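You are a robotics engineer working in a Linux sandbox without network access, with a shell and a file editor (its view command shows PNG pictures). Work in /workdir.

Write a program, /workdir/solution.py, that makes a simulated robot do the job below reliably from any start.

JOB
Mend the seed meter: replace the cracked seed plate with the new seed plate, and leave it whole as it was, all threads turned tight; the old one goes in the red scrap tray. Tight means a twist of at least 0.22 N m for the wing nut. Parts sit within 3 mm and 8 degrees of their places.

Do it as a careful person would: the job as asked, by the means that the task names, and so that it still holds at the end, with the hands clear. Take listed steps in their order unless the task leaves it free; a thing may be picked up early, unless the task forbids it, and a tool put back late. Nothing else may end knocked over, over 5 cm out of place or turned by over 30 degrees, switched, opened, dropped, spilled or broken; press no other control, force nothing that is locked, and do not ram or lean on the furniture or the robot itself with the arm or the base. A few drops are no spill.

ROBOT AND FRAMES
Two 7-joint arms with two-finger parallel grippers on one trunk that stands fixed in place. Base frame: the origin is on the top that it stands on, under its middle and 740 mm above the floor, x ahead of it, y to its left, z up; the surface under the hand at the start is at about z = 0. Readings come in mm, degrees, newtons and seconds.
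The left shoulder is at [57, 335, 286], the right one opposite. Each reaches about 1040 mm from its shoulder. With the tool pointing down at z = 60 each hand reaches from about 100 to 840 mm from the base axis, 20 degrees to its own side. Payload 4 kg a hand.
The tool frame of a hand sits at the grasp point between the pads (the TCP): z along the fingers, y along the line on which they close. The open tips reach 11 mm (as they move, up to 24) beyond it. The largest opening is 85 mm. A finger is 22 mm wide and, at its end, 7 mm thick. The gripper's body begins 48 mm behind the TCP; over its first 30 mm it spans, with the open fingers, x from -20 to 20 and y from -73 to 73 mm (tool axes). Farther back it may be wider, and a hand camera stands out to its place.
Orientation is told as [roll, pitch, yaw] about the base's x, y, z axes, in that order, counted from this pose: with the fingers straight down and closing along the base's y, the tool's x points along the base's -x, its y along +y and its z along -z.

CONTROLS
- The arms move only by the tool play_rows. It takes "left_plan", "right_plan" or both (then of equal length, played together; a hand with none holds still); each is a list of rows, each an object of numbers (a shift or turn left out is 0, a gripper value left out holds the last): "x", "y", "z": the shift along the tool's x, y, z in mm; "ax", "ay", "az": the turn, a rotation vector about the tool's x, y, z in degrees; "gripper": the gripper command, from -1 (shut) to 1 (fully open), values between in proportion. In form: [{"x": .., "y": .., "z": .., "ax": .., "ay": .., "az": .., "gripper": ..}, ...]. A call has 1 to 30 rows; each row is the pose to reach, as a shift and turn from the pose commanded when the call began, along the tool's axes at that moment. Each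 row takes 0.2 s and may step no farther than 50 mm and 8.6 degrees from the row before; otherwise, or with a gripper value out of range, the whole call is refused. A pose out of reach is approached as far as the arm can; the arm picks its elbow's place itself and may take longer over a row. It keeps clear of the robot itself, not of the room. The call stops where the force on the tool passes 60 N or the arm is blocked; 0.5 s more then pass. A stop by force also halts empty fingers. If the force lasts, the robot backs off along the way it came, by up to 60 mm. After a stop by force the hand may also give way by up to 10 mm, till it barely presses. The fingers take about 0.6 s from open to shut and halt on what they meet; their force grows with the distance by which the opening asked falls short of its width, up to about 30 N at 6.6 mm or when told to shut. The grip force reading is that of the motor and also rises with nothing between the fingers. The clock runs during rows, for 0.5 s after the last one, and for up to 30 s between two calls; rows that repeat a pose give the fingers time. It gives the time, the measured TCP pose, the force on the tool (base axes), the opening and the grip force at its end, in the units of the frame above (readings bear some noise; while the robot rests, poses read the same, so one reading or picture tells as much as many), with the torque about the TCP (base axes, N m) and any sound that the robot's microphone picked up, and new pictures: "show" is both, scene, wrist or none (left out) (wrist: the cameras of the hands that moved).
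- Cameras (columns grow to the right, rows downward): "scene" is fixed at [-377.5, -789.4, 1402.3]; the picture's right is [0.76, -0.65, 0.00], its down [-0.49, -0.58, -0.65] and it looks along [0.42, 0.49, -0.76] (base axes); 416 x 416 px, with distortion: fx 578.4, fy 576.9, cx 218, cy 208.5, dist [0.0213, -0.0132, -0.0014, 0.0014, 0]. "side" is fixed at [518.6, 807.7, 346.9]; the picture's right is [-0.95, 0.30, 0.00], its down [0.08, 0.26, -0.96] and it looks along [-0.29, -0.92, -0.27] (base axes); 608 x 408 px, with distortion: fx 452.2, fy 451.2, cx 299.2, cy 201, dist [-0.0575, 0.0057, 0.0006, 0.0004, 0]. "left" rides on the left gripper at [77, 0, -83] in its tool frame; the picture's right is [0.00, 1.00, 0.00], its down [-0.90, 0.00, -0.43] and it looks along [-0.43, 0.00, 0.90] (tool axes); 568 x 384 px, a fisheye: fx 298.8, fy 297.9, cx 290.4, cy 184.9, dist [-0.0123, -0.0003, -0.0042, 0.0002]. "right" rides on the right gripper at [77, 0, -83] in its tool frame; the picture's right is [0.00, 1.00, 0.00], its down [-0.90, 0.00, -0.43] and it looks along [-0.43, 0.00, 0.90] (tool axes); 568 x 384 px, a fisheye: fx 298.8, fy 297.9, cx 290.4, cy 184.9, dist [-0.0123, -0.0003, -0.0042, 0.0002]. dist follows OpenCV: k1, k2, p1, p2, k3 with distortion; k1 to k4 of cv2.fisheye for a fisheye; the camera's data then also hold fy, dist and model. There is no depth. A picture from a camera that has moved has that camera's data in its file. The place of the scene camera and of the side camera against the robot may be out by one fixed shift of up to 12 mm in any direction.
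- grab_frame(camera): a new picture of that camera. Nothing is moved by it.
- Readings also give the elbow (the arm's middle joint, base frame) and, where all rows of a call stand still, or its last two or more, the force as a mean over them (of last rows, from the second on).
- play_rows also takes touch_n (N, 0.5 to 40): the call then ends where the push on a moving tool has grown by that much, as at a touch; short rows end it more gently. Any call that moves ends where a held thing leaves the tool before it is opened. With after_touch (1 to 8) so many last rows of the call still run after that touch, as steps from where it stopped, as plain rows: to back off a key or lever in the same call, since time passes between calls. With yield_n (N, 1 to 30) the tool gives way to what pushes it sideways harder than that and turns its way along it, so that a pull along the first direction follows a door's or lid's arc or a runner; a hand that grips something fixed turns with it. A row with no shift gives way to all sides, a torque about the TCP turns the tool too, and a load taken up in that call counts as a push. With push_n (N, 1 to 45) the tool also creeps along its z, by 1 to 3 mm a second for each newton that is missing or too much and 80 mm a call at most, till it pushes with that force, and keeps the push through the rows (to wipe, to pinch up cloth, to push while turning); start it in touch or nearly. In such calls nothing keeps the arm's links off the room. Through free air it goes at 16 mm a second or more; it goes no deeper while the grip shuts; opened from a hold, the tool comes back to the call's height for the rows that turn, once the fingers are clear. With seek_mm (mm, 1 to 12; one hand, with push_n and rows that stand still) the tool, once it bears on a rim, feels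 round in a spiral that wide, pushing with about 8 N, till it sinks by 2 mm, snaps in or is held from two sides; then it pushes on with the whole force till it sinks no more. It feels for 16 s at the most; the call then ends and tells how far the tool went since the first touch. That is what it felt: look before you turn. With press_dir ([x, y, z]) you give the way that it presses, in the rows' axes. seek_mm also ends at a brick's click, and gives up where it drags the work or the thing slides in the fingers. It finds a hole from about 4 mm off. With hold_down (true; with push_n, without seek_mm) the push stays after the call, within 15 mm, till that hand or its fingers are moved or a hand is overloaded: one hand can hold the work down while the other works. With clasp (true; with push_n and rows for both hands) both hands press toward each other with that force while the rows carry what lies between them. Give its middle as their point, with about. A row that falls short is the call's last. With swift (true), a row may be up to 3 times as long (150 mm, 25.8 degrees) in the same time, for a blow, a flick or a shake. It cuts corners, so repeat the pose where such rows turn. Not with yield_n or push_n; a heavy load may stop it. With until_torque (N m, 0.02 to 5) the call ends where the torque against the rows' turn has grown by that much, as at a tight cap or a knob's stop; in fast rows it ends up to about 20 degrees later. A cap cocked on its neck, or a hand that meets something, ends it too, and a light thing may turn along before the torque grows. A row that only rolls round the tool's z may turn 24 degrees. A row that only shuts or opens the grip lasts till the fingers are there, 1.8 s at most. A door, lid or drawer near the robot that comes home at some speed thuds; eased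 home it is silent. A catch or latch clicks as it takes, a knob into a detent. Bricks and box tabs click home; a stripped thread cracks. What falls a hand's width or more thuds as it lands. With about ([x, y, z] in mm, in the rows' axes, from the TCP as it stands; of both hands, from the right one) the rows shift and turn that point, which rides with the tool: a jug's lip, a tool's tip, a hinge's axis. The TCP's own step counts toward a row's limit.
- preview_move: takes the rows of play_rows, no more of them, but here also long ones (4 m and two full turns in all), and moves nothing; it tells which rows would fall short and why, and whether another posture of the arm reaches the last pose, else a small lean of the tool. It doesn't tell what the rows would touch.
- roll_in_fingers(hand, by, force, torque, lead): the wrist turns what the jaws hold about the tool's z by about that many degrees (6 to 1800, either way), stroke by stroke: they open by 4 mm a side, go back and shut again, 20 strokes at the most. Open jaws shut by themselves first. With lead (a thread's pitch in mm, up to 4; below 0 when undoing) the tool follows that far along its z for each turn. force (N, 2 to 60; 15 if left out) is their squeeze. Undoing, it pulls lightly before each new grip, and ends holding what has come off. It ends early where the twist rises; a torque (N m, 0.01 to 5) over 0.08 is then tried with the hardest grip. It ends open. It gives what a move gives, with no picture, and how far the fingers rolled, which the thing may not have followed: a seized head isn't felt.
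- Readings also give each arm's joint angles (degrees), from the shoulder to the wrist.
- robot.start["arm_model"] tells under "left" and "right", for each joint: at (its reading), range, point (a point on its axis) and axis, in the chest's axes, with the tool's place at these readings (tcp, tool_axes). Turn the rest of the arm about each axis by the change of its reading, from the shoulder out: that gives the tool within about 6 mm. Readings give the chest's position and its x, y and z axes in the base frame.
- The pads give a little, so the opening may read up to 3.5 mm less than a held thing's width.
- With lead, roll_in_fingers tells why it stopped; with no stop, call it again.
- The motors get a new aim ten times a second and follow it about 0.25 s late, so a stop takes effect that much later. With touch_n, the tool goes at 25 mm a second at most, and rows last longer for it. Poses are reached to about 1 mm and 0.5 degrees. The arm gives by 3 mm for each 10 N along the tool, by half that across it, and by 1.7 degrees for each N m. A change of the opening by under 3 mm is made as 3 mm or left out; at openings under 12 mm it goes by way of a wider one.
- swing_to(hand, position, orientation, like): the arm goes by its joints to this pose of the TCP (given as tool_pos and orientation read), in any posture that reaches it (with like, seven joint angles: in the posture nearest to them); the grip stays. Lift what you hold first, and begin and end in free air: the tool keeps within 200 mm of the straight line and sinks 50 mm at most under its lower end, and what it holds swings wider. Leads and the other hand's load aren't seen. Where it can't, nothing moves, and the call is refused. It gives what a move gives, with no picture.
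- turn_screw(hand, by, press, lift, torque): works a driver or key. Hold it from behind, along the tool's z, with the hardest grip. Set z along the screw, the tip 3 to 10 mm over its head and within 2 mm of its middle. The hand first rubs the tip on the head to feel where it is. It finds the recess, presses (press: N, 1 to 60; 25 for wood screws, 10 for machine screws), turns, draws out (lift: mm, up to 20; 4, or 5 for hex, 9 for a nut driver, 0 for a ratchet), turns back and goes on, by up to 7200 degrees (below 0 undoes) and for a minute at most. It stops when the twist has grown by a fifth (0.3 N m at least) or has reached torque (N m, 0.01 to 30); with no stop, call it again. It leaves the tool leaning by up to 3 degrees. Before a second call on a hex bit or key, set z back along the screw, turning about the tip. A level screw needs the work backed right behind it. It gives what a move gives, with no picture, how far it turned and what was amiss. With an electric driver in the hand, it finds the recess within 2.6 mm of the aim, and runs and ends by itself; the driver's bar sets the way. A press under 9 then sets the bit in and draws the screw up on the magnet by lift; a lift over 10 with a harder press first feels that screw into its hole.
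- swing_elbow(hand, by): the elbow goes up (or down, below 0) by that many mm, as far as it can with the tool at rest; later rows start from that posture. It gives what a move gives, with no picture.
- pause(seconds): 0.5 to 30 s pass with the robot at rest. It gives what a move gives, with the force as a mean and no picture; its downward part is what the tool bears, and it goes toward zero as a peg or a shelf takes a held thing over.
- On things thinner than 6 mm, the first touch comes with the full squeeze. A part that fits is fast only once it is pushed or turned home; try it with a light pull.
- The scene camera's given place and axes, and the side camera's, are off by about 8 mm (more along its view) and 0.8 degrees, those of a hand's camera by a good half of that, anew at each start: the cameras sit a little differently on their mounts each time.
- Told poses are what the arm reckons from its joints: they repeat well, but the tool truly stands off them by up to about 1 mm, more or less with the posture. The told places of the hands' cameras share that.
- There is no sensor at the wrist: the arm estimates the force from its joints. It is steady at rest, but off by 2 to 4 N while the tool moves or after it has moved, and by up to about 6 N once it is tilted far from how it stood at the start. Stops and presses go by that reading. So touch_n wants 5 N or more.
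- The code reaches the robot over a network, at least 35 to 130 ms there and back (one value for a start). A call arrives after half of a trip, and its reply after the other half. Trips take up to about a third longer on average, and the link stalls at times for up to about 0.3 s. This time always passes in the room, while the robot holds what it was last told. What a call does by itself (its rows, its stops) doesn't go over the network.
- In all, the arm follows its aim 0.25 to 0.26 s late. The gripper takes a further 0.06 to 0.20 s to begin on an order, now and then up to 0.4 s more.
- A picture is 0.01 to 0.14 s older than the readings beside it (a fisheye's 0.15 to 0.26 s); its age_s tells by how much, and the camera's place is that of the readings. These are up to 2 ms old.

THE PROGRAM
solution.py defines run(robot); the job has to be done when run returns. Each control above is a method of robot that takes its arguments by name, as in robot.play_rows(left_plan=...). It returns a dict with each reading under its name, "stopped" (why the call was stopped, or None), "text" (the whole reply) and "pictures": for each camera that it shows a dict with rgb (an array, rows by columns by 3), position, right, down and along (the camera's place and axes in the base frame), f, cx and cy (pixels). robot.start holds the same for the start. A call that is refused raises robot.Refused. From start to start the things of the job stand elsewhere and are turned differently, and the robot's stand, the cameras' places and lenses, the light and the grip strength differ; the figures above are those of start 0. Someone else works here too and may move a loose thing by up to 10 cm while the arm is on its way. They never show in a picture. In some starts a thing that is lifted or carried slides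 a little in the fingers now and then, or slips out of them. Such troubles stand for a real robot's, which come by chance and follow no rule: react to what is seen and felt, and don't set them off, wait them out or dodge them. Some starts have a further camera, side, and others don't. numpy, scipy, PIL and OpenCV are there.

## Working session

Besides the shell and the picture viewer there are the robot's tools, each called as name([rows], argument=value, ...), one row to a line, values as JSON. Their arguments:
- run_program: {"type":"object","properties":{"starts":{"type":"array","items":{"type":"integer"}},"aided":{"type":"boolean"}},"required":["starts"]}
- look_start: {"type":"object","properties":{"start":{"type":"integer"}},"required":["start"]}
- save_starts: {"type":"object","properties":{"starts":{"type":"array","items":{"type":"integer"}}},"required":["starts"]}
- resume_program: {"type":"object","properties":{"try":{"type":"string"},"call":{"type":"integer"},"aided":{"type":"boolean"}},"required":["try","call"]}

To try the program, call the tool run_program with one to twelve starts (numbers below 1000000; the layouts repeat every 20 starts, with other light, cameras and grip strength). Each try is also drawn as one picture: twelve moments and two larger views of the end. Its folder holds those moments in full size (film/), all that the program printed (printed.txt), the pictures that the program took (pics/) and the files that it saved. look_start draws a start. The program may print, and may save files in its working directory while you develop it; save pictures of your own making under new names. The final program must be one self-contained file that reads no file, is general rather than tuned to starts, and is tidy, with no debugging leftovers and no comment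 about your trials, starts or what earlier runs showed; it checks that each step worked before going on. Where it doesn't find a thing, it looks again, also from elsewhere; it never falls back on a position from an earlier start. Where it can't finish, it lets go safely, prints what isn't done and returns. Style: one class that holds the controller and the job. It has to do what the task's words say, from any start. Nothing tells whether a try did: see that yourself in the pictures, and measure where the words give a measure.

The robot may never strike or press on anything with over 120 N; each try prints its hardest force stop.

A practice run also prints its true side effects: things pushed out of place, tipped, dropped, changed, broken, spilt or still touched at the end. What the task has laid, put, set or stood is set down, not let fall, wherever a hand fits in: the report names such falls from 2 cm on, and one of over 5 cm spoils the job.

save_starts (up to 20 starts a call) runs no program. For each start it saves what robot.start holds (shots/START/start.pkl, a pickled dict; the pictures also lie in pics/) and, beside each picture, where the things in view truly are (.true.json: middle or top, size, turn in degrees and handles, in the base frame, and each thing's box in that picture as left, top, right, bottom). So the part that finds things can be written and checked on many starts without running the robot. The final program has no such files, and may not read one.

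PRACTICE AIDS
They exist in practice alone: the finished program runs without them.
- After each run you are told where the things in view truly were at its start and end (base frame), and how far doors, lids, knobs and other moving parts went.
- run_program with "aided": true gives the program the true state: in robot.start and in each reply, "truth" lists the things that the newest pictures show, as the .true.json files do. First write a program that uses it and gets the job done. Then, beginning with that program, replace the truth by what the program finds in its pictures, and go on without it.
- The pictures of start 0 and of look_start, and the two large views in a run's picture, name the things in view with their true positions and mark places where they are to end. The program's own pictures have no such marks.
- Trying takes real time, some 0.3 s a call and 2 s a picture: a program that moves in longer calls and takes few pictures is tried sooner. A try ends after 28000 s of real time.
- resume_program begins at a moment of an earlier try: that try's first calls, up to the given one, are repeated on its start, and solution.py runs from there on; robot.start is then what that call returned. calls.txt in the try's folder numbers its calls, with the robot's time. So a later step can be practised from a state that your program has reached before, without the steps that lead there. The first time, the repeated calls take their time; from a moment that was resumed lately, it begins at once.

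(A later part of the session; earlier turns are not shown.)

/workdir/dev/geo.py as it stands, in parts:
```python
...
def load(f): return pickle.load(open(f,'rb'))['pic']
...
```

```bash
cd /workdir; ls; ls dev runs; cat dev/base.py; cat dev/geo.py; cat dev/edge.py; nproc; free -g
```

```text
dev
pics
runs
shots
solution.py
start0
v
dev:
base.py
e1.py
e2.py
e3.py
e4.py
e5.py
e6.py
e7.py
e8.py
edge.py
g1.pk
g1.py
g2.py
geo.py
mont.py

runs:
002_start0
003_start0
004_start0
005_start0
006_start0
007_start0
008_start0
009_start1
009_start11
009_start12
009_start15
009_start17
009_start2
009_start3
009_start4
009_start5
009_start8
import math, pickle, time
import numpy as np, cv2
from scipy.spatial.transform import Rotation as Rot
R0 = np.diag([-1.0, 1.0, -1.0])
def rpy(r, p, y):
    return Rot.from_euler('xyz', [r, p, y], degrees=True).as_matrix() @ R0
class Dev:
    def __init__(s, robot):
        s.r = robot; s.last = dict(robot.start); s.n = 0; s.log=[]
    def up(s, o):
        for k, v in o.items(): s.last[k] = v
        return o
    def pose(s, h):
        return np.array(s.last[h + '_tool_pos'], float), rpy(*s.last[h + '_orientation'])
    def say(s, h, tag=''):
        l = s.last
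        print(tag, 't', l['time_s'], 'pos', l[h+'_tool_pos'], 'ori', l[h+'_orientation'], 'F', l[h+'_force'], 'T', l[h+'_wrist_torque'], 'w', l[h+'_gripper_width'], 'gf', l[h+'_finger_force'], 'J', l[h+'_joint angles'], 'stop', l.get('stopped'))
    def move(s, h, p, R=None, step=40, astep=8, grip=None, hold=0, **kw):
        while True:
            p0, Rc = s.pose(h)
            Rt = Rc if R is None else R
            d = Rc.T @ (np.array(p, float) - p0)
            rv = Rot.from_matrix(Rc.T @ Rt).as_rotvec(degrees=True)
            n = max(1, math.ceil(np.linalg.norm(d) / step), math.ceil(np.linalg.norm(rv) / astep))
            m = min(n, 30 - hold)
            rows = []
            for i in list(range(1, m + 1)) + [m] * hold:
                f = i / n
                row = dict(zip(['x', 'y', 'z', 'ax', 'ay', 'az'], map(float, np.r_[d * f, rv * f])))
                if grip is not None: row['gripper'] = grip
                rows.append(row)
            o = s.up(s.r.play_rows(**{h + '_plan': rows}, **kw))
            if m == n or o['stopped']: return o
    def grip(s, h, w, n=2):
        g = float(np.clip(w / 85 * 2 - 1, -1, 1))
        return s.up(s.r.play_rows(**{h + '_plan': [{'gripper': g}] * n}))
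    def snap(s, cam, name):
        o = s.r.grab_frame(camera=cam)
        pic = o['pictures'][cam]
        pickle.dump(dict(pic=pic, state={k: v for k, v in s.last.items() if k not in ('pictures',)}, truth=o.get('truth')), open(f'{name}.pkl', 'wb'))
        return pic
    def truth(s, name, o=None):
        o = o or s.r.start
        t = o['truth']
        t = t['things'] if isinstance(t, dict) else t
        for q in t:
            if q['name'] == name and 'centre' in q: return q
import pickle, numpy as np, cv2
from scipy.spatial.transform import Rotation as Rot
def load(f): return pickle.load(open(f,'rb'))['pic']
def campose(pic, cal=np.zeros(6)):
    A=np.column_stack([pic['right'],pic['down'],pic['along']]); u,_,vt=np.linalg.svd(A); A=u@vt
    return np.array(pic['position'])+A@cal[:3], A@Rot.from_rotvec(cal[3:6],degrees=True).as_matrix()
def project(pic,P,cal=np.zeros(6)):
    c,A=campose(pic,cal); q=(P-c)@A
    r=np.hypot(q[...,0],q[...,1])+1e-9; th=np.arctan2(r,q[...,2]); k=pic['dist']; t2=th*th
    td=th*(1+t2*(k[0]+t2*(k[1]+t2*(k[2]+t2*k[3]))))
    s=1+(cal[6] if len(cal)>6 else 0)
    return np.stack([s*pic['f']*td*q[...,0]/r+pic['cx'],s*pic['fy']*td*q[...,1]/r+pic['cy']],-1)
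def ray(pic,uv,cal=np.zeros(6)):
    c,A=campose(pic,cal); uv=np.asarray(uv,float); s=1+(cal[6] if len(cal)>6 else 0)
    x=(uv[...,0]-pic['cx'])/pic['f']/s; y=(uv[...,1]-pic['cy'])/pic['fy']/s; td=np.hypot(x,y)+1e-12; th=td.copy(); k=pic['dist']
    for _ in range(6):
        t2=th*th; th=td/(1+t2*(k[0]+t2*(k[1]+t2*(k[2]+t2*k[3]))))
    return c,np.stack([np.sin(th)*x/td,np.sin(th)*y/td,np.cos(th)],-1)@A.T
def onz(pic,uv,z,cal=np.zeros(6)):
    c,d=ray(pic,uv,cal); return c+d*((z-c[2])/d[...,2:3])
def tri(obs,cal=np.zeros(6)):
    M=np.zeros((3,3));b=np.zeros(3);L=[]
    for pic,uv in obs:
        c,d=ray(pic,uv,cal); Q=np.eye(3)-np.outer(d,d); M+=Q;b+=Q@c;L.append((c,Q))
    p=np.linalg.solve(M,b); return p,[round(float(np.linalg.norm(Q@(p-c))),2) for c,Q in L]
def plane(pic,o,ex,ey,half,res,cal=np.zeros(6),grid=10):
    g=np.arange(-half,half+1e-6,res); X,Y=np.meshgrid(g,g)
    uv=project(pic,np.array(o,float)+X[...,None]*np.array(ex,float)+Y[...,None]*np.array(ey,float),cal).astype(np.float32)
    im=cv2.remap(pic['rgb'],uv[...,0],uv[...,1],cv2.INTER_CUBIC)[:,:,::-1].copy()
    if grid:
        ov=im.copy()
        for t in np.arange(-(half//grid)*grid,half+1,grid):
            i=int(round((t+half)/res)); col=(0,0,255) if t==0 else (255,255,0)
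            cv2.line(ov,(i,0),(i,len(g)),col,1); cv2.line(ov,(0,i),(len(g),i),col,1)
            cv2.putText(im,f'{t:g}',(i+2,10),0,0.35,(0,255,255),1); cv2.putText(im,f'{t:g}',(1,i-2),0,0.35,(0,255,255),1)
        im=cv2.addWeighted(im,0.7,ov,0.3,0)
    return im
def top(pic,o,half,res,cal=np.zeros(6),grid=10): return plane(pic,o,[0,1,0],[1,0,0],half,res,cal,grid)
def tile(ims,cols,out):
    H=max(i.shape[0] for i in ims);W=max(i.shape[1] for i in ims)
    ims=[cv2.copyMakeBorder(i,0,H-i.shape[0],0,W-i.shape[1],0) for i in ims]
    while len(ims)%cols: ims.append(np.zeros_like(ims[0]))
    cv2.imwrite(out,np.vstack([np.hstack(ims[i:i+cols]) for i in range(0,len(ims),cols)]))
from geo import *
from scipy.optimize import least_squares
from scipy.ndimage import map_coordinates
def circ(r,z,n=72,c=(0,0),a0=0,a1=360,sg=1):
    a=np.radians(a0+(a1-a0)*(np.arange(n)+.5)/n); e=np.stack([np.cos(a),np.sin(a),0*a],1)
    return np.hstack([e*r+[c[0],c[1],z],np.stack([-np.sin(a),np.cos(a),0*a],1),sg*e])
def seg(a,b,out,n=12):
    a=np.array(a,float);b=np.array(b,float);t=(np.arange(n)+.5)/n; T=(b-a)/np.linalg.norm(b-a)
    return np.hstack([a+np.outer(t,b-a),np.tile(T,(n,1)),np.tile(np.array(out,float),(n,1))])
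def find(pic,S,cal,L,chan=None,thr=3):
    uv=project(pic,S[:,:3],cal); t=project(pic,S[:,:3]+.1*S[:,3:6],cal)-uv; t/=np.linalg.norm(t,axis=1)[:,None]+1e-12
    n=np.stack([t[:,1],-t[:,0]],1); o=project(pic,S[:,:3]+.1*S[:,6:9],cal)-uv; n*=np.sign((n*o).sum(1))[:,None]
    s=np.arange(-L-1,L+1.01,.25); im=pic['rgb'].astype(np.float32)
    prof=0
    for k in (-1,0,1):
        q=(uv[:,None]+s[None,:,None]*n[:,None]+k*t[:,None]).astype(np.float32)
        prof=prof+cv2.remap(im,q[...,0],q[...,1],cv2.INTER_CUBIC,borderMode=cv2.BORDER_REPLICATE)/3
    g=(prof[:,:-6]-prof[:,6:])/1.5; s=s[3:-3]
    g=np.linalg.norm(g,axis=2) if chan is None else g@np.array(chan,np.float32)
    i=g[:,1:-1].argmax(1)+1; r=np.arange(len(g)); a,b,c=g[r,i-1],g[r,i],g[r,i+1]
    ok=(b>=a)&(b>=c)&(b>thr)&(uv[:,0]>3)&(uv[:,0]<564)&(uv[:,1]>3)&(uv[:,1]<380)
    off=s[i]+.25*np.clip(.5*(a-c)/np.minimum(a-2*b+c,-1e-6),-.5,.5)
    return uv+off[:,None]*n,n,ok
def place(S,p,R): return np.hstack([S[:,:3]@R.T+p,S[:,3:6]@R.T,S[:,6:9]@R.T])
def Rz(a): return Rot.from_euler('z',a,degrees=True).as_matrix()
def away(pic,S,cal): return ((campose(pic,cal)[0]-S[:,:3])*S[:,6:9]).sum(1)<0
def bundle(pics,build,x0,sig,Ls=(10,6,4,2.5,2,2),show=None):
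    """build(x,i)->(cal,[(S,chan,mode)])"""
    names=list(x0); v0=np.array([x0[k] for k in names],float); sg=np.array([sig.get(k,50) for k in names]); v=v0.copy()
    D=lambda v: dict(zip(names,v))
    for L in Ls:
        M=[]
        for i,pic in enumerate(pics):
            cal,G=build(D(v),i); m=[]
            for S,chan,mode in G:
                q,n,ok=find(pic,S,cal,L,chan)
                if mode=='away': ok&=away(pic,S,cal)
                if mode=='facing': ok&=~away(pic,S,cal)
                m.append((q,n,ok))
            M.append([np.concatenate(z) for z in zip(*m)])
        def res(v):
            out=[]
            for i,pic in enumerate(pics):
                cal,G=build(D(v),i); S=np.vstack([g[0] for g in G]); q,n,ok=M[i]
                out.append(((project(pic,S[ok,:3],cal)-q[ok])*n[ok]).sum(1))
            return np.concatenate(out+[(v-v0)/sg*.3])
        r=least_squares(res,v,loss='cauchy',f_scale=max(.3,L/8),x_scale='jac',max_nfev=12); v=r.x
    e=res(v); print('n',len(e),'mad',np.median(np.abs(e)).round(3)); print({k:round(float(a),2) if k!='fs' else round(float(a),4) for k,a in D(v).items()})
    return D(v),M
def draw(pic,S,cal,q=None,sc=3,pad=12):
    uv=project(pic,S[:,:3],cal); lo=np.clip(uv.min(0)-pad,0,None).astype(int); hi=np.minimum(uv.max(0)+pad,[568,384]).astype(int)
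    im=cv2.resize(np.ascontiguousarray(pic['rgb'][lo[1]:hi[1],lo[0]:hi[0],::-1]),None,fx=sc,fy=sc,interpolation=cv2.INTER_CUBIC)
    for p in uv: cv2.circle(im,tuple(np.round(((p-lo+.5)*sc-.5)*16).astype(int).tolist()),16,(255,0,255),-1,cv2.LINE_AA,4)
    if q is not None:
        for p in q: cv2.circle(im,tuple(np.round(((p-lo+.5)*sc-.5)*16).astype(int).tolist()),12,(0,255,0),-1,cv2.LINE_AA,4)
    return im
2
               total        used        free      shared  buff/cache   available
Mem:               3           0           3           0           0           3
Swap:              0           0           0
```

```bash
cd /workdir; cat dev/g1.py; cat dev/e8.py; cat dev/mont.py; df -h /workdir | tail -1
```

```text
import sys; sys.path.insert(0,'dev')
from edge import *
F=['runs/002_start0/m%d.pkl'%i for i in range(6)]+['runs/005_start0/%s.pkl'%n for n in 'empty_0 empty_1 empty_2 empty_3 parts_0 cone_0 brush_0 old_0'.split()]+['runs/003_start0/a0.pkl','runs/003_start0/a1.pkl']
pics=[load(f) for f in F]
YEL=[.5,.5,-1]; BLU=[1,0,-1]
def build(x,i):
    cal=np.array([x[k] for k in 'c0 c1 c2 c3 c4 c5 fs'.split()])
    p=np.array([x['mx']+x[f'dx{i}'],x['my']+x[f'dy{i}'],x[f'dz{i}']]);R=Rz(x['yaw'])
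    zb=x['zb']; x0,x1,hy=x['x0'],x['x1'],x['hy']
    G=[(circ(x['Ro'],x['zt'],72,a0=30,a1=330),YEL,'away'),(circ(x['Ri'],x['zt'],72,a0=30,a1=330,sg=-1),[.5,.5,0],'facing'),
       (np.vstack([seg([x0,-hy+5,zb],[x0,hy-5,zb],[-1,0,0],24),seg([x1,-hy+5,zb],[x1,-45,zb],[1,0,0]),seg([x1,hy-5,zb],[x1,45,zb],[1,0,0]),seg([x0+5,hy,zb],[x1-5,hy,zb],[0,1,0],24),seg([x0+5,-hy,zb],[x1-5,-hy,zb],[0,-1,0],24)]),BLU,'away')]
    if 6<=i<=10 or i==13:
        b,by,zk=x['bx'],x['by'],x['zk']
        G.append((np.vstack([seg([b,-by+3,zk],[b,by-3,zk],[1,0,0]),seg([70,by,zk],[b-3,by,zk],[0,1,0],6),seg([70,-by,zk],[b-3,-by,zk],[0,-1,0],6)]),YEL,'away'))
    return cal,[(place(S,p,R),c,m) for S,c,m in G]
x0=dict(c0=2,c1=0,c2=0,c3=0,c4=0,c5=0,fs=0,mx=290,my=50,yaw=0,Ro=70,Ri=62,zt=44,zb=6,x0=-98,x1=102,hy=95,bx=92,by=28,zk=42)
sig=dict(c0=5,c1=5,c2=5,c3=1,c4=1,c5=1,fs=.00001)
for i in range(len(pics)):
    for a in 'xyz': x0[f'd{a}{i}']=0; sig[f'd{a}{i}']=.05
x,M=bundle(pics,build,x0,sig)
pickle.dump(x,open('dev/g1.pk','wb'))
ims=[]
for i in (1,3,8,9):
    cal,G=build(x,i); ims.append(draw(pics[i],np.vstack([g[0] for g in G]),cal,M[i][0][M[i][2]],sc=2))
tile(ims,2,'v/a.png')
def run(robot):
    t0=time.time()
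    d = Dev(robot)
    g=lambda w: w/85*2-1
    Y=lambda y: rpy(0,0,y)
    T={}
    def keep(o):
        for t in o.get('truth') or []:
            if 'centre' in t: T[t['name']]=t
        return o
    keep(robot.start)
    up0=d.up; d.up=lambda o: up0(keep(o))
    def snap(h,n):
        o=robot.grab_frame(camera=h); keep(o)
        pickle.dump(dict(pic=o['pictures'][h],state={k:v for k,v in o.items() if k!='pictures'},truth=o.get('truth')),open(n+'.pkl','wb'))
    def rel(h,name,tag):
        p,R=d.pose(h); t=T[name]; l=d.last
        print(f'{tag:12s} t',l['time_s'],'rel',np.round(R.T@(np.array(t['centre'])-p),1),'at',t['centre'],'yaw',t['yaw'],'tilt',t['tilt'],'w',l[h+'_gripper_width'],'gf',l[h+'_finger_force'],l['stopped'],[x for x in l['text'].split('\n') if 'sound' in x])
    def mv(h,p,R,**k):
        o=d.move(h,p,R,step=k.pop('step',48),**k); e=np.linalg.norm(d.pose(h)[0]-p)
        if e>4 and not k.get('touch_n'): print('SHORT',h,p,round(e),o['stopped'],o[h+'_joint angles'])
        return o
    for h in ('right','left'):
        p,R=d.pose(h); mv(h,[p[0]-20,p[1],390],R)
        if h=='right': mv(h,[330,-560,390],Y(-30))
    h='left'
    mv(h,[330,80,450],rpy(0,20,0),hold=2); snap(h,'survey')
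    mx,my,_=T['wing nut']['centre']
    for i,(yaw,z) in enumerate([(0,200),(80,140),(160,140)]):
        mv(h,[mx,my,z],Y(yaw),hold=2); snap(h,f'cal{i}')
    b=np.array([mx+78,my]); pk=np.array([mx+50,my-148])
    mv(h,[*b,130],Y(0),grip=g(72),hold=2); snap(h,'brush_0'); mv(h,[*b,67],Y(0),hold=1); d.grip(h,0,1); rel(h,'cut-off brush','grip')
    mv(h,[*b,100],Y(0),step=15,hold=1); snap(h,'brush_h0'); rel(h,'cut-off brush','lift')
    mv(h,[*pk,100],Y(0)); rel(h,'cut-off brush','carry'); mv(h,[*pk,40],Y(0),hold=1); snap(h,'brush_h1'); rel(h,'cut-off brush','low')
    mv(h,[*pk,20],Y(0),step=5,touch_n=6); rel(h,'cut-off brush','down'); d.grip(h,72,1); mv(h,[*pk,150],Y(0),hold=2); snap(h,'brush_t'); rel(h,'cut-off brush','left')
    P=np.array(T['seed plate']['centre'][:2])
    if np.linalg.norm(P-[57,335])<255:
        mv(h,[330,560,390],Y(30)); h='right'
        mv(h,[330,-200,390],Y(30)); mv(h,[mx,my,200],Y(60),hold=2); snap(h,'rcal0'); mv(h,[mx,my,140],Y(150),hold=2); snap(h,'rcal1')
    S=np.array([57,335 if h=='left' else -335]); v=P-S; az=np.degrees(np.arctan2(v[1],v[0])); dist=np.linalg.norm(v)
    tilt=0 if dist<715 else np.degrees(np.arcsin((dist-715)/310))
    R=Y(az)@R0.T@rpy(0,-tilt,0)
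    mv(h,[*(P-30*v/dist),150],R,grip=g(60),hold=2); snap(h,'new_0'); rel(h,'seed plate','above')
    P=np.array(T['seed plate']['centre'][:2]); tcp=np.r_[P,9]-R[:,2]*24
    mv(h,tcp+[0,0,45],R,hold=2); snap(h,'new_1'); rel(h,'seed plate','near')
    P=np.array(T['seed plate']['centre'][:2]); tcp=np.r_[P,9]-R[:,2]*24
    mv(h,tcp,R,hold=1); d.grip(h,0,1); rel(h,'seed plate','grip')
    mv(h,tcp+[0,0,125],R,step=25,hold=1); snap(h,'new_h0'); rel(h,'seed plate','lift')
    mv(h,tcp+[mx-P[0],my-P[1],125],R,hold=2); snap(h,'new_h1'); rel(h,'seed plate','over')
    mv(h,tcp+[0,0,125],R); rel(h,'seed plate','back'); mv(h,tcp+[0,0,10],R);  rel(h,'seed plate','low')
    mv(h,tcp-[0,0,4],R,step=5,touch_n=6); d.grip(h,60,1); mv(h,tcp+[0,0,100],R,hold=1); snap(h,'new_t'); rel(h,'seed plate','left')
    print('real',round(time.time()-t0))
import sys,pickle,cv2,numpy as np
# usage: mont.py out cols scale files...
out,cols,sc=sys.argv[1],int(sys.argv[2]),float(sys.argv[3])
ims=[]
for f in sys.argv[4:]:
    if f.endswith('.pkl'): im=pickle.load(open(f,'rb'))['pic']['rgb'][:,:,::-1]
    else: im=cv2.imread(f)
    im=cv2.resize(np.ascontiguousarray(im),None,fx=sc,fy=sc,interpolation=cv2.INTER_CUBIC if sc>1 else cv2.INTER_AREA)
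    cv2.putText(im,'/'.join(f.split('/')[-3:])[-34:],(4,14),0,0.45,(0,255,255),1)
    ims.append(im)
H=max(i.shape[0] for i in ims);W=max(i.shape[1] for i in ims)
ims=[cv2.copyMakeBorder(i,0,H-i.shape[0],0,W-i.shape[1],0) for i in ims]
while len(ims)%cols: ims.append(np.zeros_like(ims[0]))
cv2.imwrite(out,np.vstack([np.hstack(ims[i:i+cols]) for i in range(0,len(ims),cols)]))
/dev/vda        252G  1.8G   80G   3% /
```

```bash
cd /workdir; printf 'def run(robot):\n    print("nothing done")\n' > solution.py; python3 dev/mont.py v/a.png 3 1 runs/009_start1/{survey,cal0,cal1,cal2,brush_0,brush_h0,brush_h1,brush_t,new_0}.pkl; python3 dev/mont.py v/b.png 3 1 runs/005_start0/{nut_held,nut_rel,nut_t0,cone_0,cone_held,cone_t0,old_0,old_held,old_t0}.pkl; ls runs/009_start1 runs/006_start0
```

```text
runs/006_start0:
brush_held0.pkl
brush_held1.pkl
brush_in.pkl
brush_t1.pkl
calls.txt
cone_held0.pkl
cone_held1.pkl
cone_in.pkl
cone_t1.pkl
film
film.png
new_0.pkl
new_1.pkl
new_2.pkl
new_held0.pkl
new_held1.pkl
new_held2.pkl
new_in.pkl
new_rel.pkl
nut_held0.pkl
nut_held1.pkl
nut_t1.pkl
pics
printed.txt
solution.py

runs/009_start1:
brush_0.pkl
brush_h0.pkl
brush_h1.pkl
brush_t.pkl
cal0.pkl
cal1.pkl
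cal2.pkl
calls.txt
film
film.png
new_0.pkl
new_1.pkl
new_h0.pkl
new_h1.pkl
new_t.pkl
pics
printed.txt
rcal0.pkl
rcal1.pkl
solution.py
survey.pkl
```

View /workdir/v/a.png

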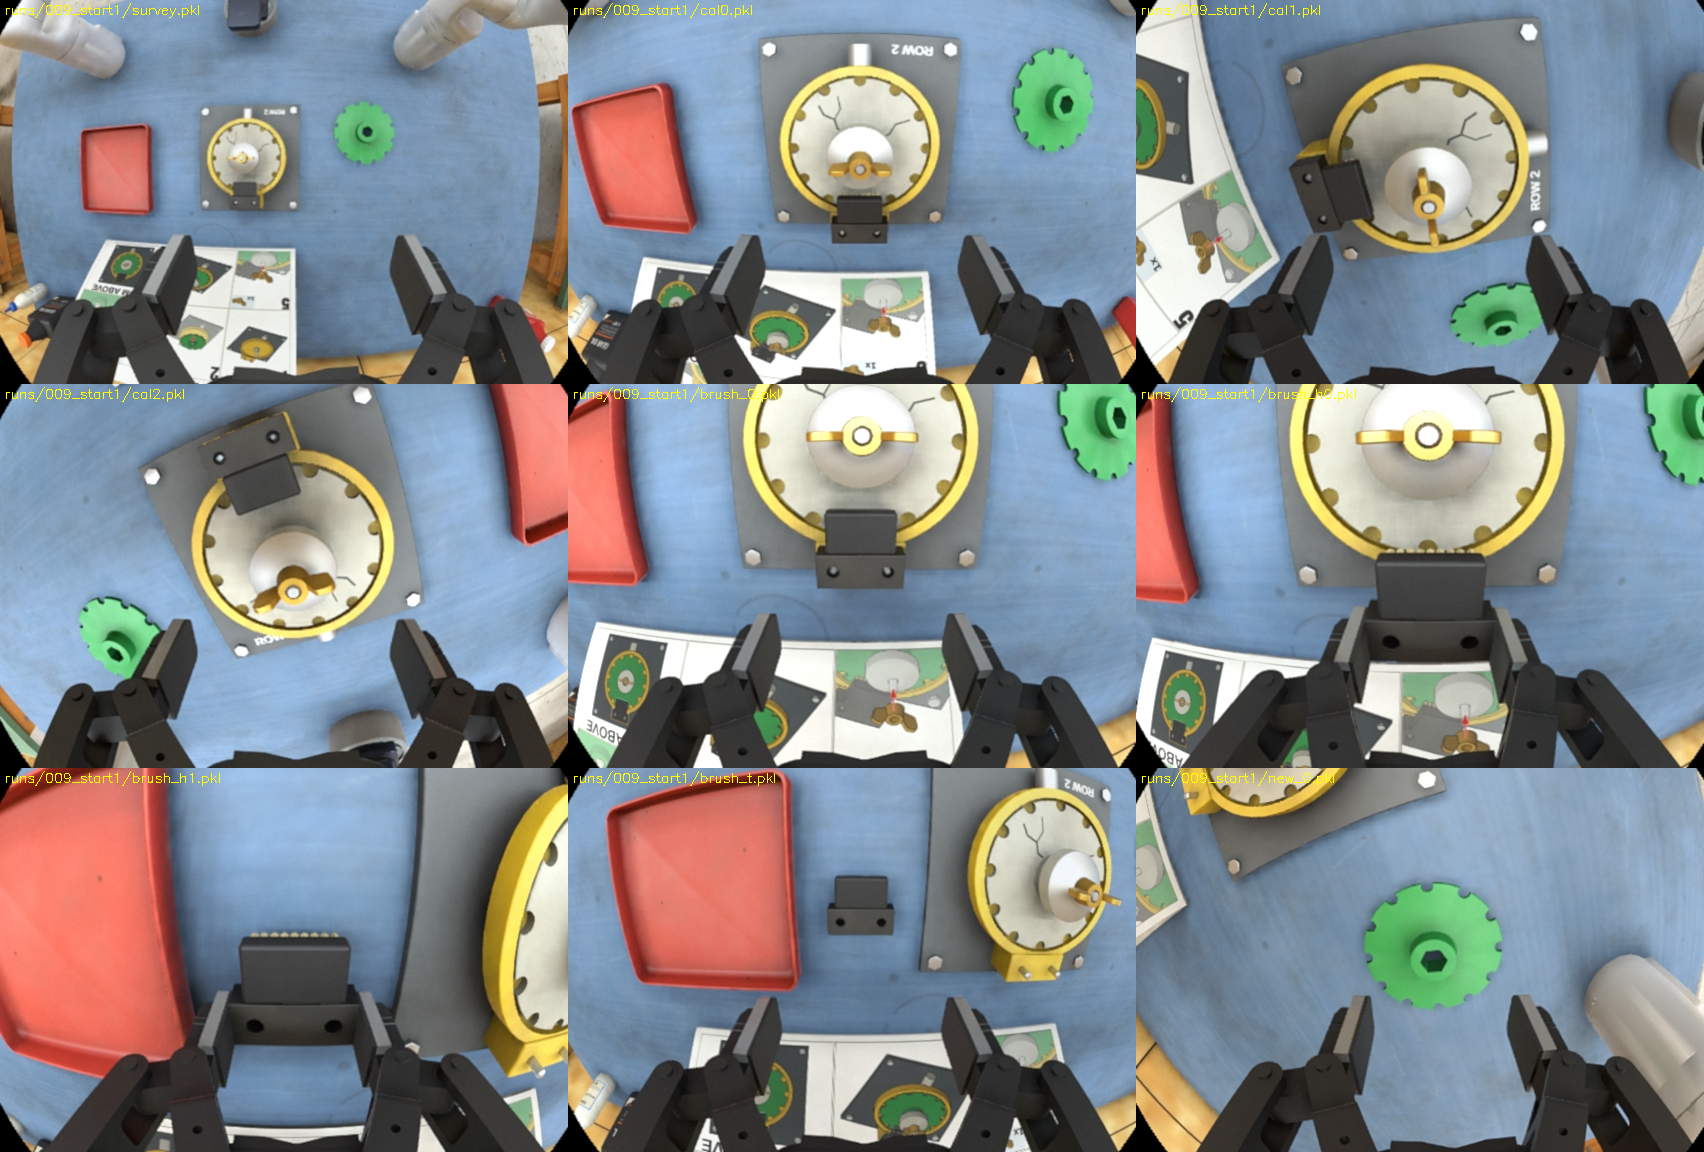

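View /workdir/v/b.png

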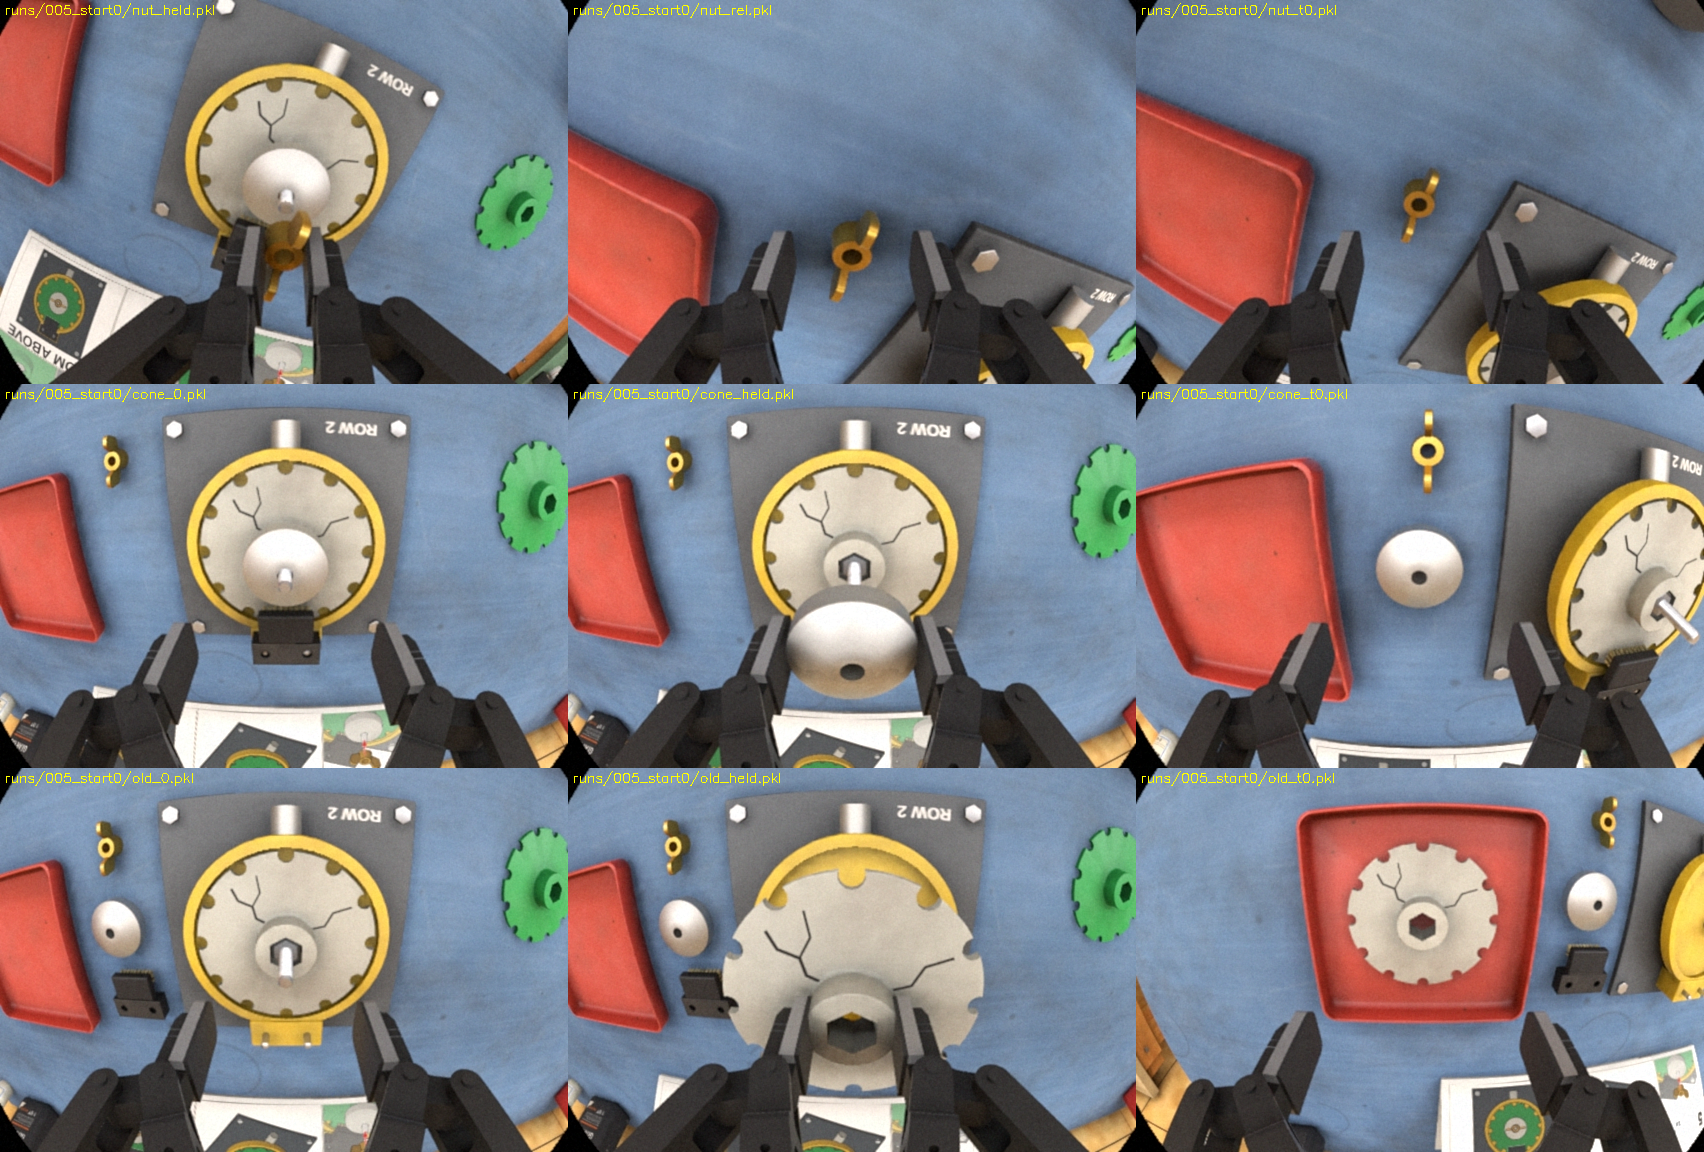

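```bash
cd /workdir; python3 - <<'E'
import pickle,numpy as np
s=pickle.load(open('shots/0/start.pkl','rb'))
print(s.keys()); 
import pprint; pprint.pprint(s['arm_model'],width=200)
for i in range(20):
    s=pickle.load(open(f'shots/{i}/start.pkl','rb'))
    print(i,s['left_tool_pos'],s['left_joint angles'],s['right_tool_pos'],s['right_joint angles'],list(s['pictures']),s['chest position'])
E
head -c 5000 runs/009_start1/calls.txt
```

```text
dict_keys(['stopped', 'text', 'time_s', 'left_tool_pos', 'left_orientation', 'left_force', 'left_wrist_torque', 'left_gripper_width', 'left_finger_force', 'left_joint angles', 'left_elbow', 'right_tool_pos', 'right_orientation', 'right_force', 'right_wrist_torque', 'right_gripper_width', 'right_finger_force', 'right_joint angles', 'right_elbow', 'chest position', 'chest axes', 'pictures', 'arm_model'])
{'left': {'at': [-32.84, 16.12, -48.29, 86.63, 12.23, 82.64, 164.12],
          'axis': [[0.0, 0.0, -1.0], [-0.5423, 0.8402, 0.0], [0.2333, 0.1506, 0.9607], [0.2418, 0.9479, -0.2073], [0.954, -0.2713, -0.128], [0.2739, 0.9618, 0.0028], [0.0009, 0.0027, -1.0]],
          'point': [[60.0, 330.0, -128.3], [57.1, 334.5, 0.0], [102.7, 371.6, 202.1], [150.3, 397.2, 405.6], [347.6, 334.6, 380.2], [448.6, 305.7, 366.6], [448.7, 306.0, 199.2]],
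          'range': [[-175.0, 175.0], [-126.0, 126.0], [-175.0, 175.0], [2.0, 145.0], [-175.0, 175.0], [-117.0, 117.0], [-175.0, 175.0]],
          'slides': [False, False, False, False, False, False, False],
          'tcp': [448.8, 306.4, 57.1],
          'tool_axes': [[-1.0, 0.0003, -0.0009], [0.0003, 1.0, 0.0027], [0.0009, 0.0027, -1.0]]},
 'right': {'at': [19.84, 23.56, -19.23, 79.77, 7.76, 77.93, 140.87],
           'axis': [[0.0, 0.0, 1.0], [-0.3394, 0.9406, 0.0], [-0.3759, -0.1356, -0.9167], [-0.6044, 0.7857, 0.1316], [-0.758, -0.618, 0.2086], [-0.632, 0.775, -0.0005], [-0.0008, 0.0001, 1.0]],
           'point': [[60.0, -330.0, -128.3], [61.8, -335.1, 0.0], [143.1, -312.5, 192.9], [218.3, -279.0, 386.6], [372.4, -145.1, 343.9], [452.6, -79.5, 321.8], [452.7, -79.4, 154.4]],
           'range': [[-175.0, 175.0], [-126.0, 126.0], [-175.0, 175.0], [2.0, 145.0], [-175.0, 175.0], [-117.0, 117.0], [-175.0, 175.0]],
           'slides': [False, False, False, False, False, False, False],
           'tcp': [452.8, -79.4, 12.3],
           'tool_axes': [[-1.0, -0.0012, -0.0008], [-0.0012, 1.0, -0.0001], [0.0008, -0.0001, -1.0]]}}
0 [448.9, 306.1, 342.9] [-32.8, 16.1, -48.3, 86.6, 12.2, 82.6, 164.1] [452.7, -79.7, 298.1] [19.8, 23.6, -19.2, 79.8, 7.8, 77.9, 140.9] ['scene', 'right', 'left', 'side'] [0.0, 0.2, 285.8]
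1 [438.5, 138.1, 322.8] [8.7, 17.8, -24.9, 84.0, 7.5, 79.8, 146.1] [477.5, -259.5, 297.0] [-33.7, 32.8, -71.9, 87.1, 31.3, 82.8, 140.5] ['scene', 'right', 'left', 'side'] [0.0, 0.1, 285.7]
2 [439.8, 133.8, 295.5] [-0.8, 21.9, -40.3, 87.1, 14.3, 76.3, 139.2] [347.9, -142.1, 384.8] [7.1, 5.4, -28.8, 87.3, 2.7, 88.0, 144.1] ['scene', 'right', 'left', 'side'] [0.2, 0.0, 285.7]
3 [367.2, 80.1, 371.0] [27.6, 12.0, -14.6, 81.6, 2.9, 86.8, 138.1] [367.8, -276.9, 344.3] [115.7, -30.1, 71.4, 100.9, 28.4, 89.6, 132.8] ['scene', 'right', 'left', 'side'] [0.1, -0.1, 285.7]
4 [543.5, 11.3, 283.0] [26.5, 40.1, -15.6, 54.2, 10.0, 86.8, 141.0] [490.8, -476.3, 277.7] [14.4, 26.5, 51.3, 86.6, -20.9, 76.9, -141.3] ['scene', 'right', 'left', 'side'] [0.0, -0.0, 285.7]
5 [365.3, 279.0, 352.6] [118.0, -34.1, 67.7, 99.8, 31.3, 93.9, 128.1] [440.5, -131.4, 311.4] [2.2, 20.7, -36.4, 84.6, 12.4, 78.8, 140.8] ['scene', 'right', 'left', 'side'] [-0.1, 0.1, 285.8]
6 [458.3, 38.0, 386.0] [32.3, 25.7, -7.0, 59.0, 3.1, 95.5, 141.7] [373.8, -267.6, 370.3] [117.8, -28.3, 72.6, 95.6, 26.9, 93.2, 134.2] ['scene', 'right', 'left', 'side'] [0.0, 0.1, 285.7]
7 [317.7, 201.9, 384.2] [23.3, -3.5, -2.6, 95.7, -0.2, 87.9, 154.0] [439.9, -134.2, 341.9] [-0.5, 20.4, -40.6, 80.2, 13.2, 84.2, 140.5] ['scene', 'right', 'left', 'side'] [-0.0, 0.0, 285.8]
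8 [380.5, 387.9, 342.9] [-129.0, -37.5, -69.3, 96.3, -35.0, 97.2, -120.4] [377.0, 4.4, 290.9] [46.3, 21.7, 0.0, 82.4, 0.0, 75.8, 133.6] ['scene', 'right', 'left', 'side'] [-0.1, 0.1, 285.8]
9 [429.4, 164.4, 362.1] [-11.9, 18.9, -51.1, 80.8, 14.6, 87.1, 141.6] [403.0, -221.5, 357.2] [-39.8, 27.3, -88.1, 88.8, 27.3, 90.2, 132.0] ['scene', 'right', 'left', 'side'] [0.0, -0.2, 285.8]
10 [415.1, 196.8, 308.1] [-0.4, 12.0, -25.6, 94.1, 5.3, 75.1, 154.0] [440.6, -128.8, 307.4] [1.0, 21.5, -38.8, 84.8, 13.5, 78.4, 139.5] ['scene', 'right', 'left', 'side'] [0.0, 0.1, 285.7]
11 [369.9, 69.8, 368.4] [25.1, 13.6, -19.5, 80.4, 4.5, 86.7, 135.7] [337.2, -312.4, 378.5] [93.4, -23.2, 61.5, 99.4, 20.3, 92.0, 146.7] ['scene', 'right', 'left', 'side'] [0.0, -0.2, 285.8]
12 [469.7, 406.1, 322.9] [12.4, 15.7, 31.1, 86.9, -8.1, 79.7, -160.9] [375.1, -33.8, 294.7] [38.9, 18.1, -5.8, 87.0, 1.9, 74.9, 135.0] ['scene', 'right', 'left', 'side'] [0.1, -0.2, 285.6]
13 [458.8, 24.1, 385.7] [33.7, 27.1, -6.9, 56.7, 3.1, 96.3, 140.5] [412.2, -354.4, 283.6] [115.7, -42.3, 77.6, 104.0, 41.2, 87.8, 135.8] ['scene', 'right', 'left', 'side'] [-0.1, 0.0, 285.8]
14 [439.0, 136.9, 322.3] [4.8, 18.9, -31.0, 83.8, 9.7, 80.0, 143.8] [384.6, -252.0, 382.3] [122.1, -25.8, 77.5, 91.6, 25.2, 93.8, 135.9] ['scene', 'right', 'left', 'side'] [0.1, 0.1, 285.7]
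15 [459.1, 1.4, 385.9] [33.8, 29.9, -11.2, 52.6, 5.5, 98.0, 137.2] [369.0, -470.0, 381.0] [-2.2, 3.0, 24.1, 90.0, -1.3, 87.2, -153.7] ['scene', 'right', 'left', 'side'] [-0.0, 0.2, 286.0]
16 [431.2, 331.2, 309.9] [-54.7, 31.4, -85.7, 94.3, 31.5, 84.0, 146.1] [376.2, -11.1, 319.9] [44.1, 19.4, -1.4, 80.4, 0.5, 80.2, 134.4] ['scene', 'right', 'left', 'side'] [0.2, -0.1, 285.7]
17 [488.2, 466.9, 300.0] [19.4, 26.5, 58.3, 84.8, -22.6, 81.2, -140.4] [455.7, -64.1, 363.0] [10.0, 27.8, -42.2, 66.7, 18.2, 91.6, 131.9] ['scene', 'right', 'left', 'side'] [-0.0, 0.1, 285.8]
18 [427.8, 335.6, 349.1] [-55.8, 34.7, -94.6, 88.9, 34.6, 93.5, 142.6] [372.3, -47.6, 346.0] [36.7, 15.3, -7.1, 81.4, 1.9, 83.4, 136.3] ['scene', 'right', 'left', 'side'] [0.0, -0.1, 285.8]
19 [448.5, 307.1, 281.2] [-23.1, 15.8, -33.9, 95.9, 9.2, 71.1, 167.2] [442.6, -128.2, 311.5] [1.4, 21.5, -38.5, 83.9, 13.5, 79.2, 139.6] ['scene', 'right', 'left', 'side'] [-0.0, 0.1, 285.9]
1 1.0 s play_rows
2 3.9 s play_rows
3 5.1 s play_rows
4 6.7 s play_rows
5 6.8 s grab_frame
6 9.1 s play_rows
7 9.2 s grab_frame
8 12.4 s play_rows
9 12.6 s grab_frame
10 15.8 s play_rows
11 15.9 s grab_frame
12 21.2 s play_rows
13 21.3 s grab_frame
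14 22.6 s play_rows
15 24.3 s play_rows
16 25.8 s play_rows
17 25.9 s grab_frame
18 27.3 s play_rows
19 28.6 s play_rows
20 28.7 s grab_frame
21 30.7 s play_rows
22 31.7 s play_rows
23 33.4 s play_rows
24 33.5 s grab_frame
25 38.8 s play_rows
26 41.8 s play_rows
27 44.0 s play_rows
28 44.2 s grab_frame
29 47.7 s play_rows
30 47.8 s grab_frame
31 50.2 s play_rows
32 50.4 s grab_frame
33 51.8 s play_rows
34 51.9 s grab_frame
35 53.0 s play_rows
36 54.8 s play_rows
37 56.6 s play_rows
38 56.7 s grab_frame
39 58.8 s play_rows
40 58.9 s grab_frame
41 60.6 s play_rows
42 61.8 s play_rows
43 63.3 s play_rows
44 64.5 s play_rows
45 66.0 s play_rows
46 66.1 s grab_frame
```

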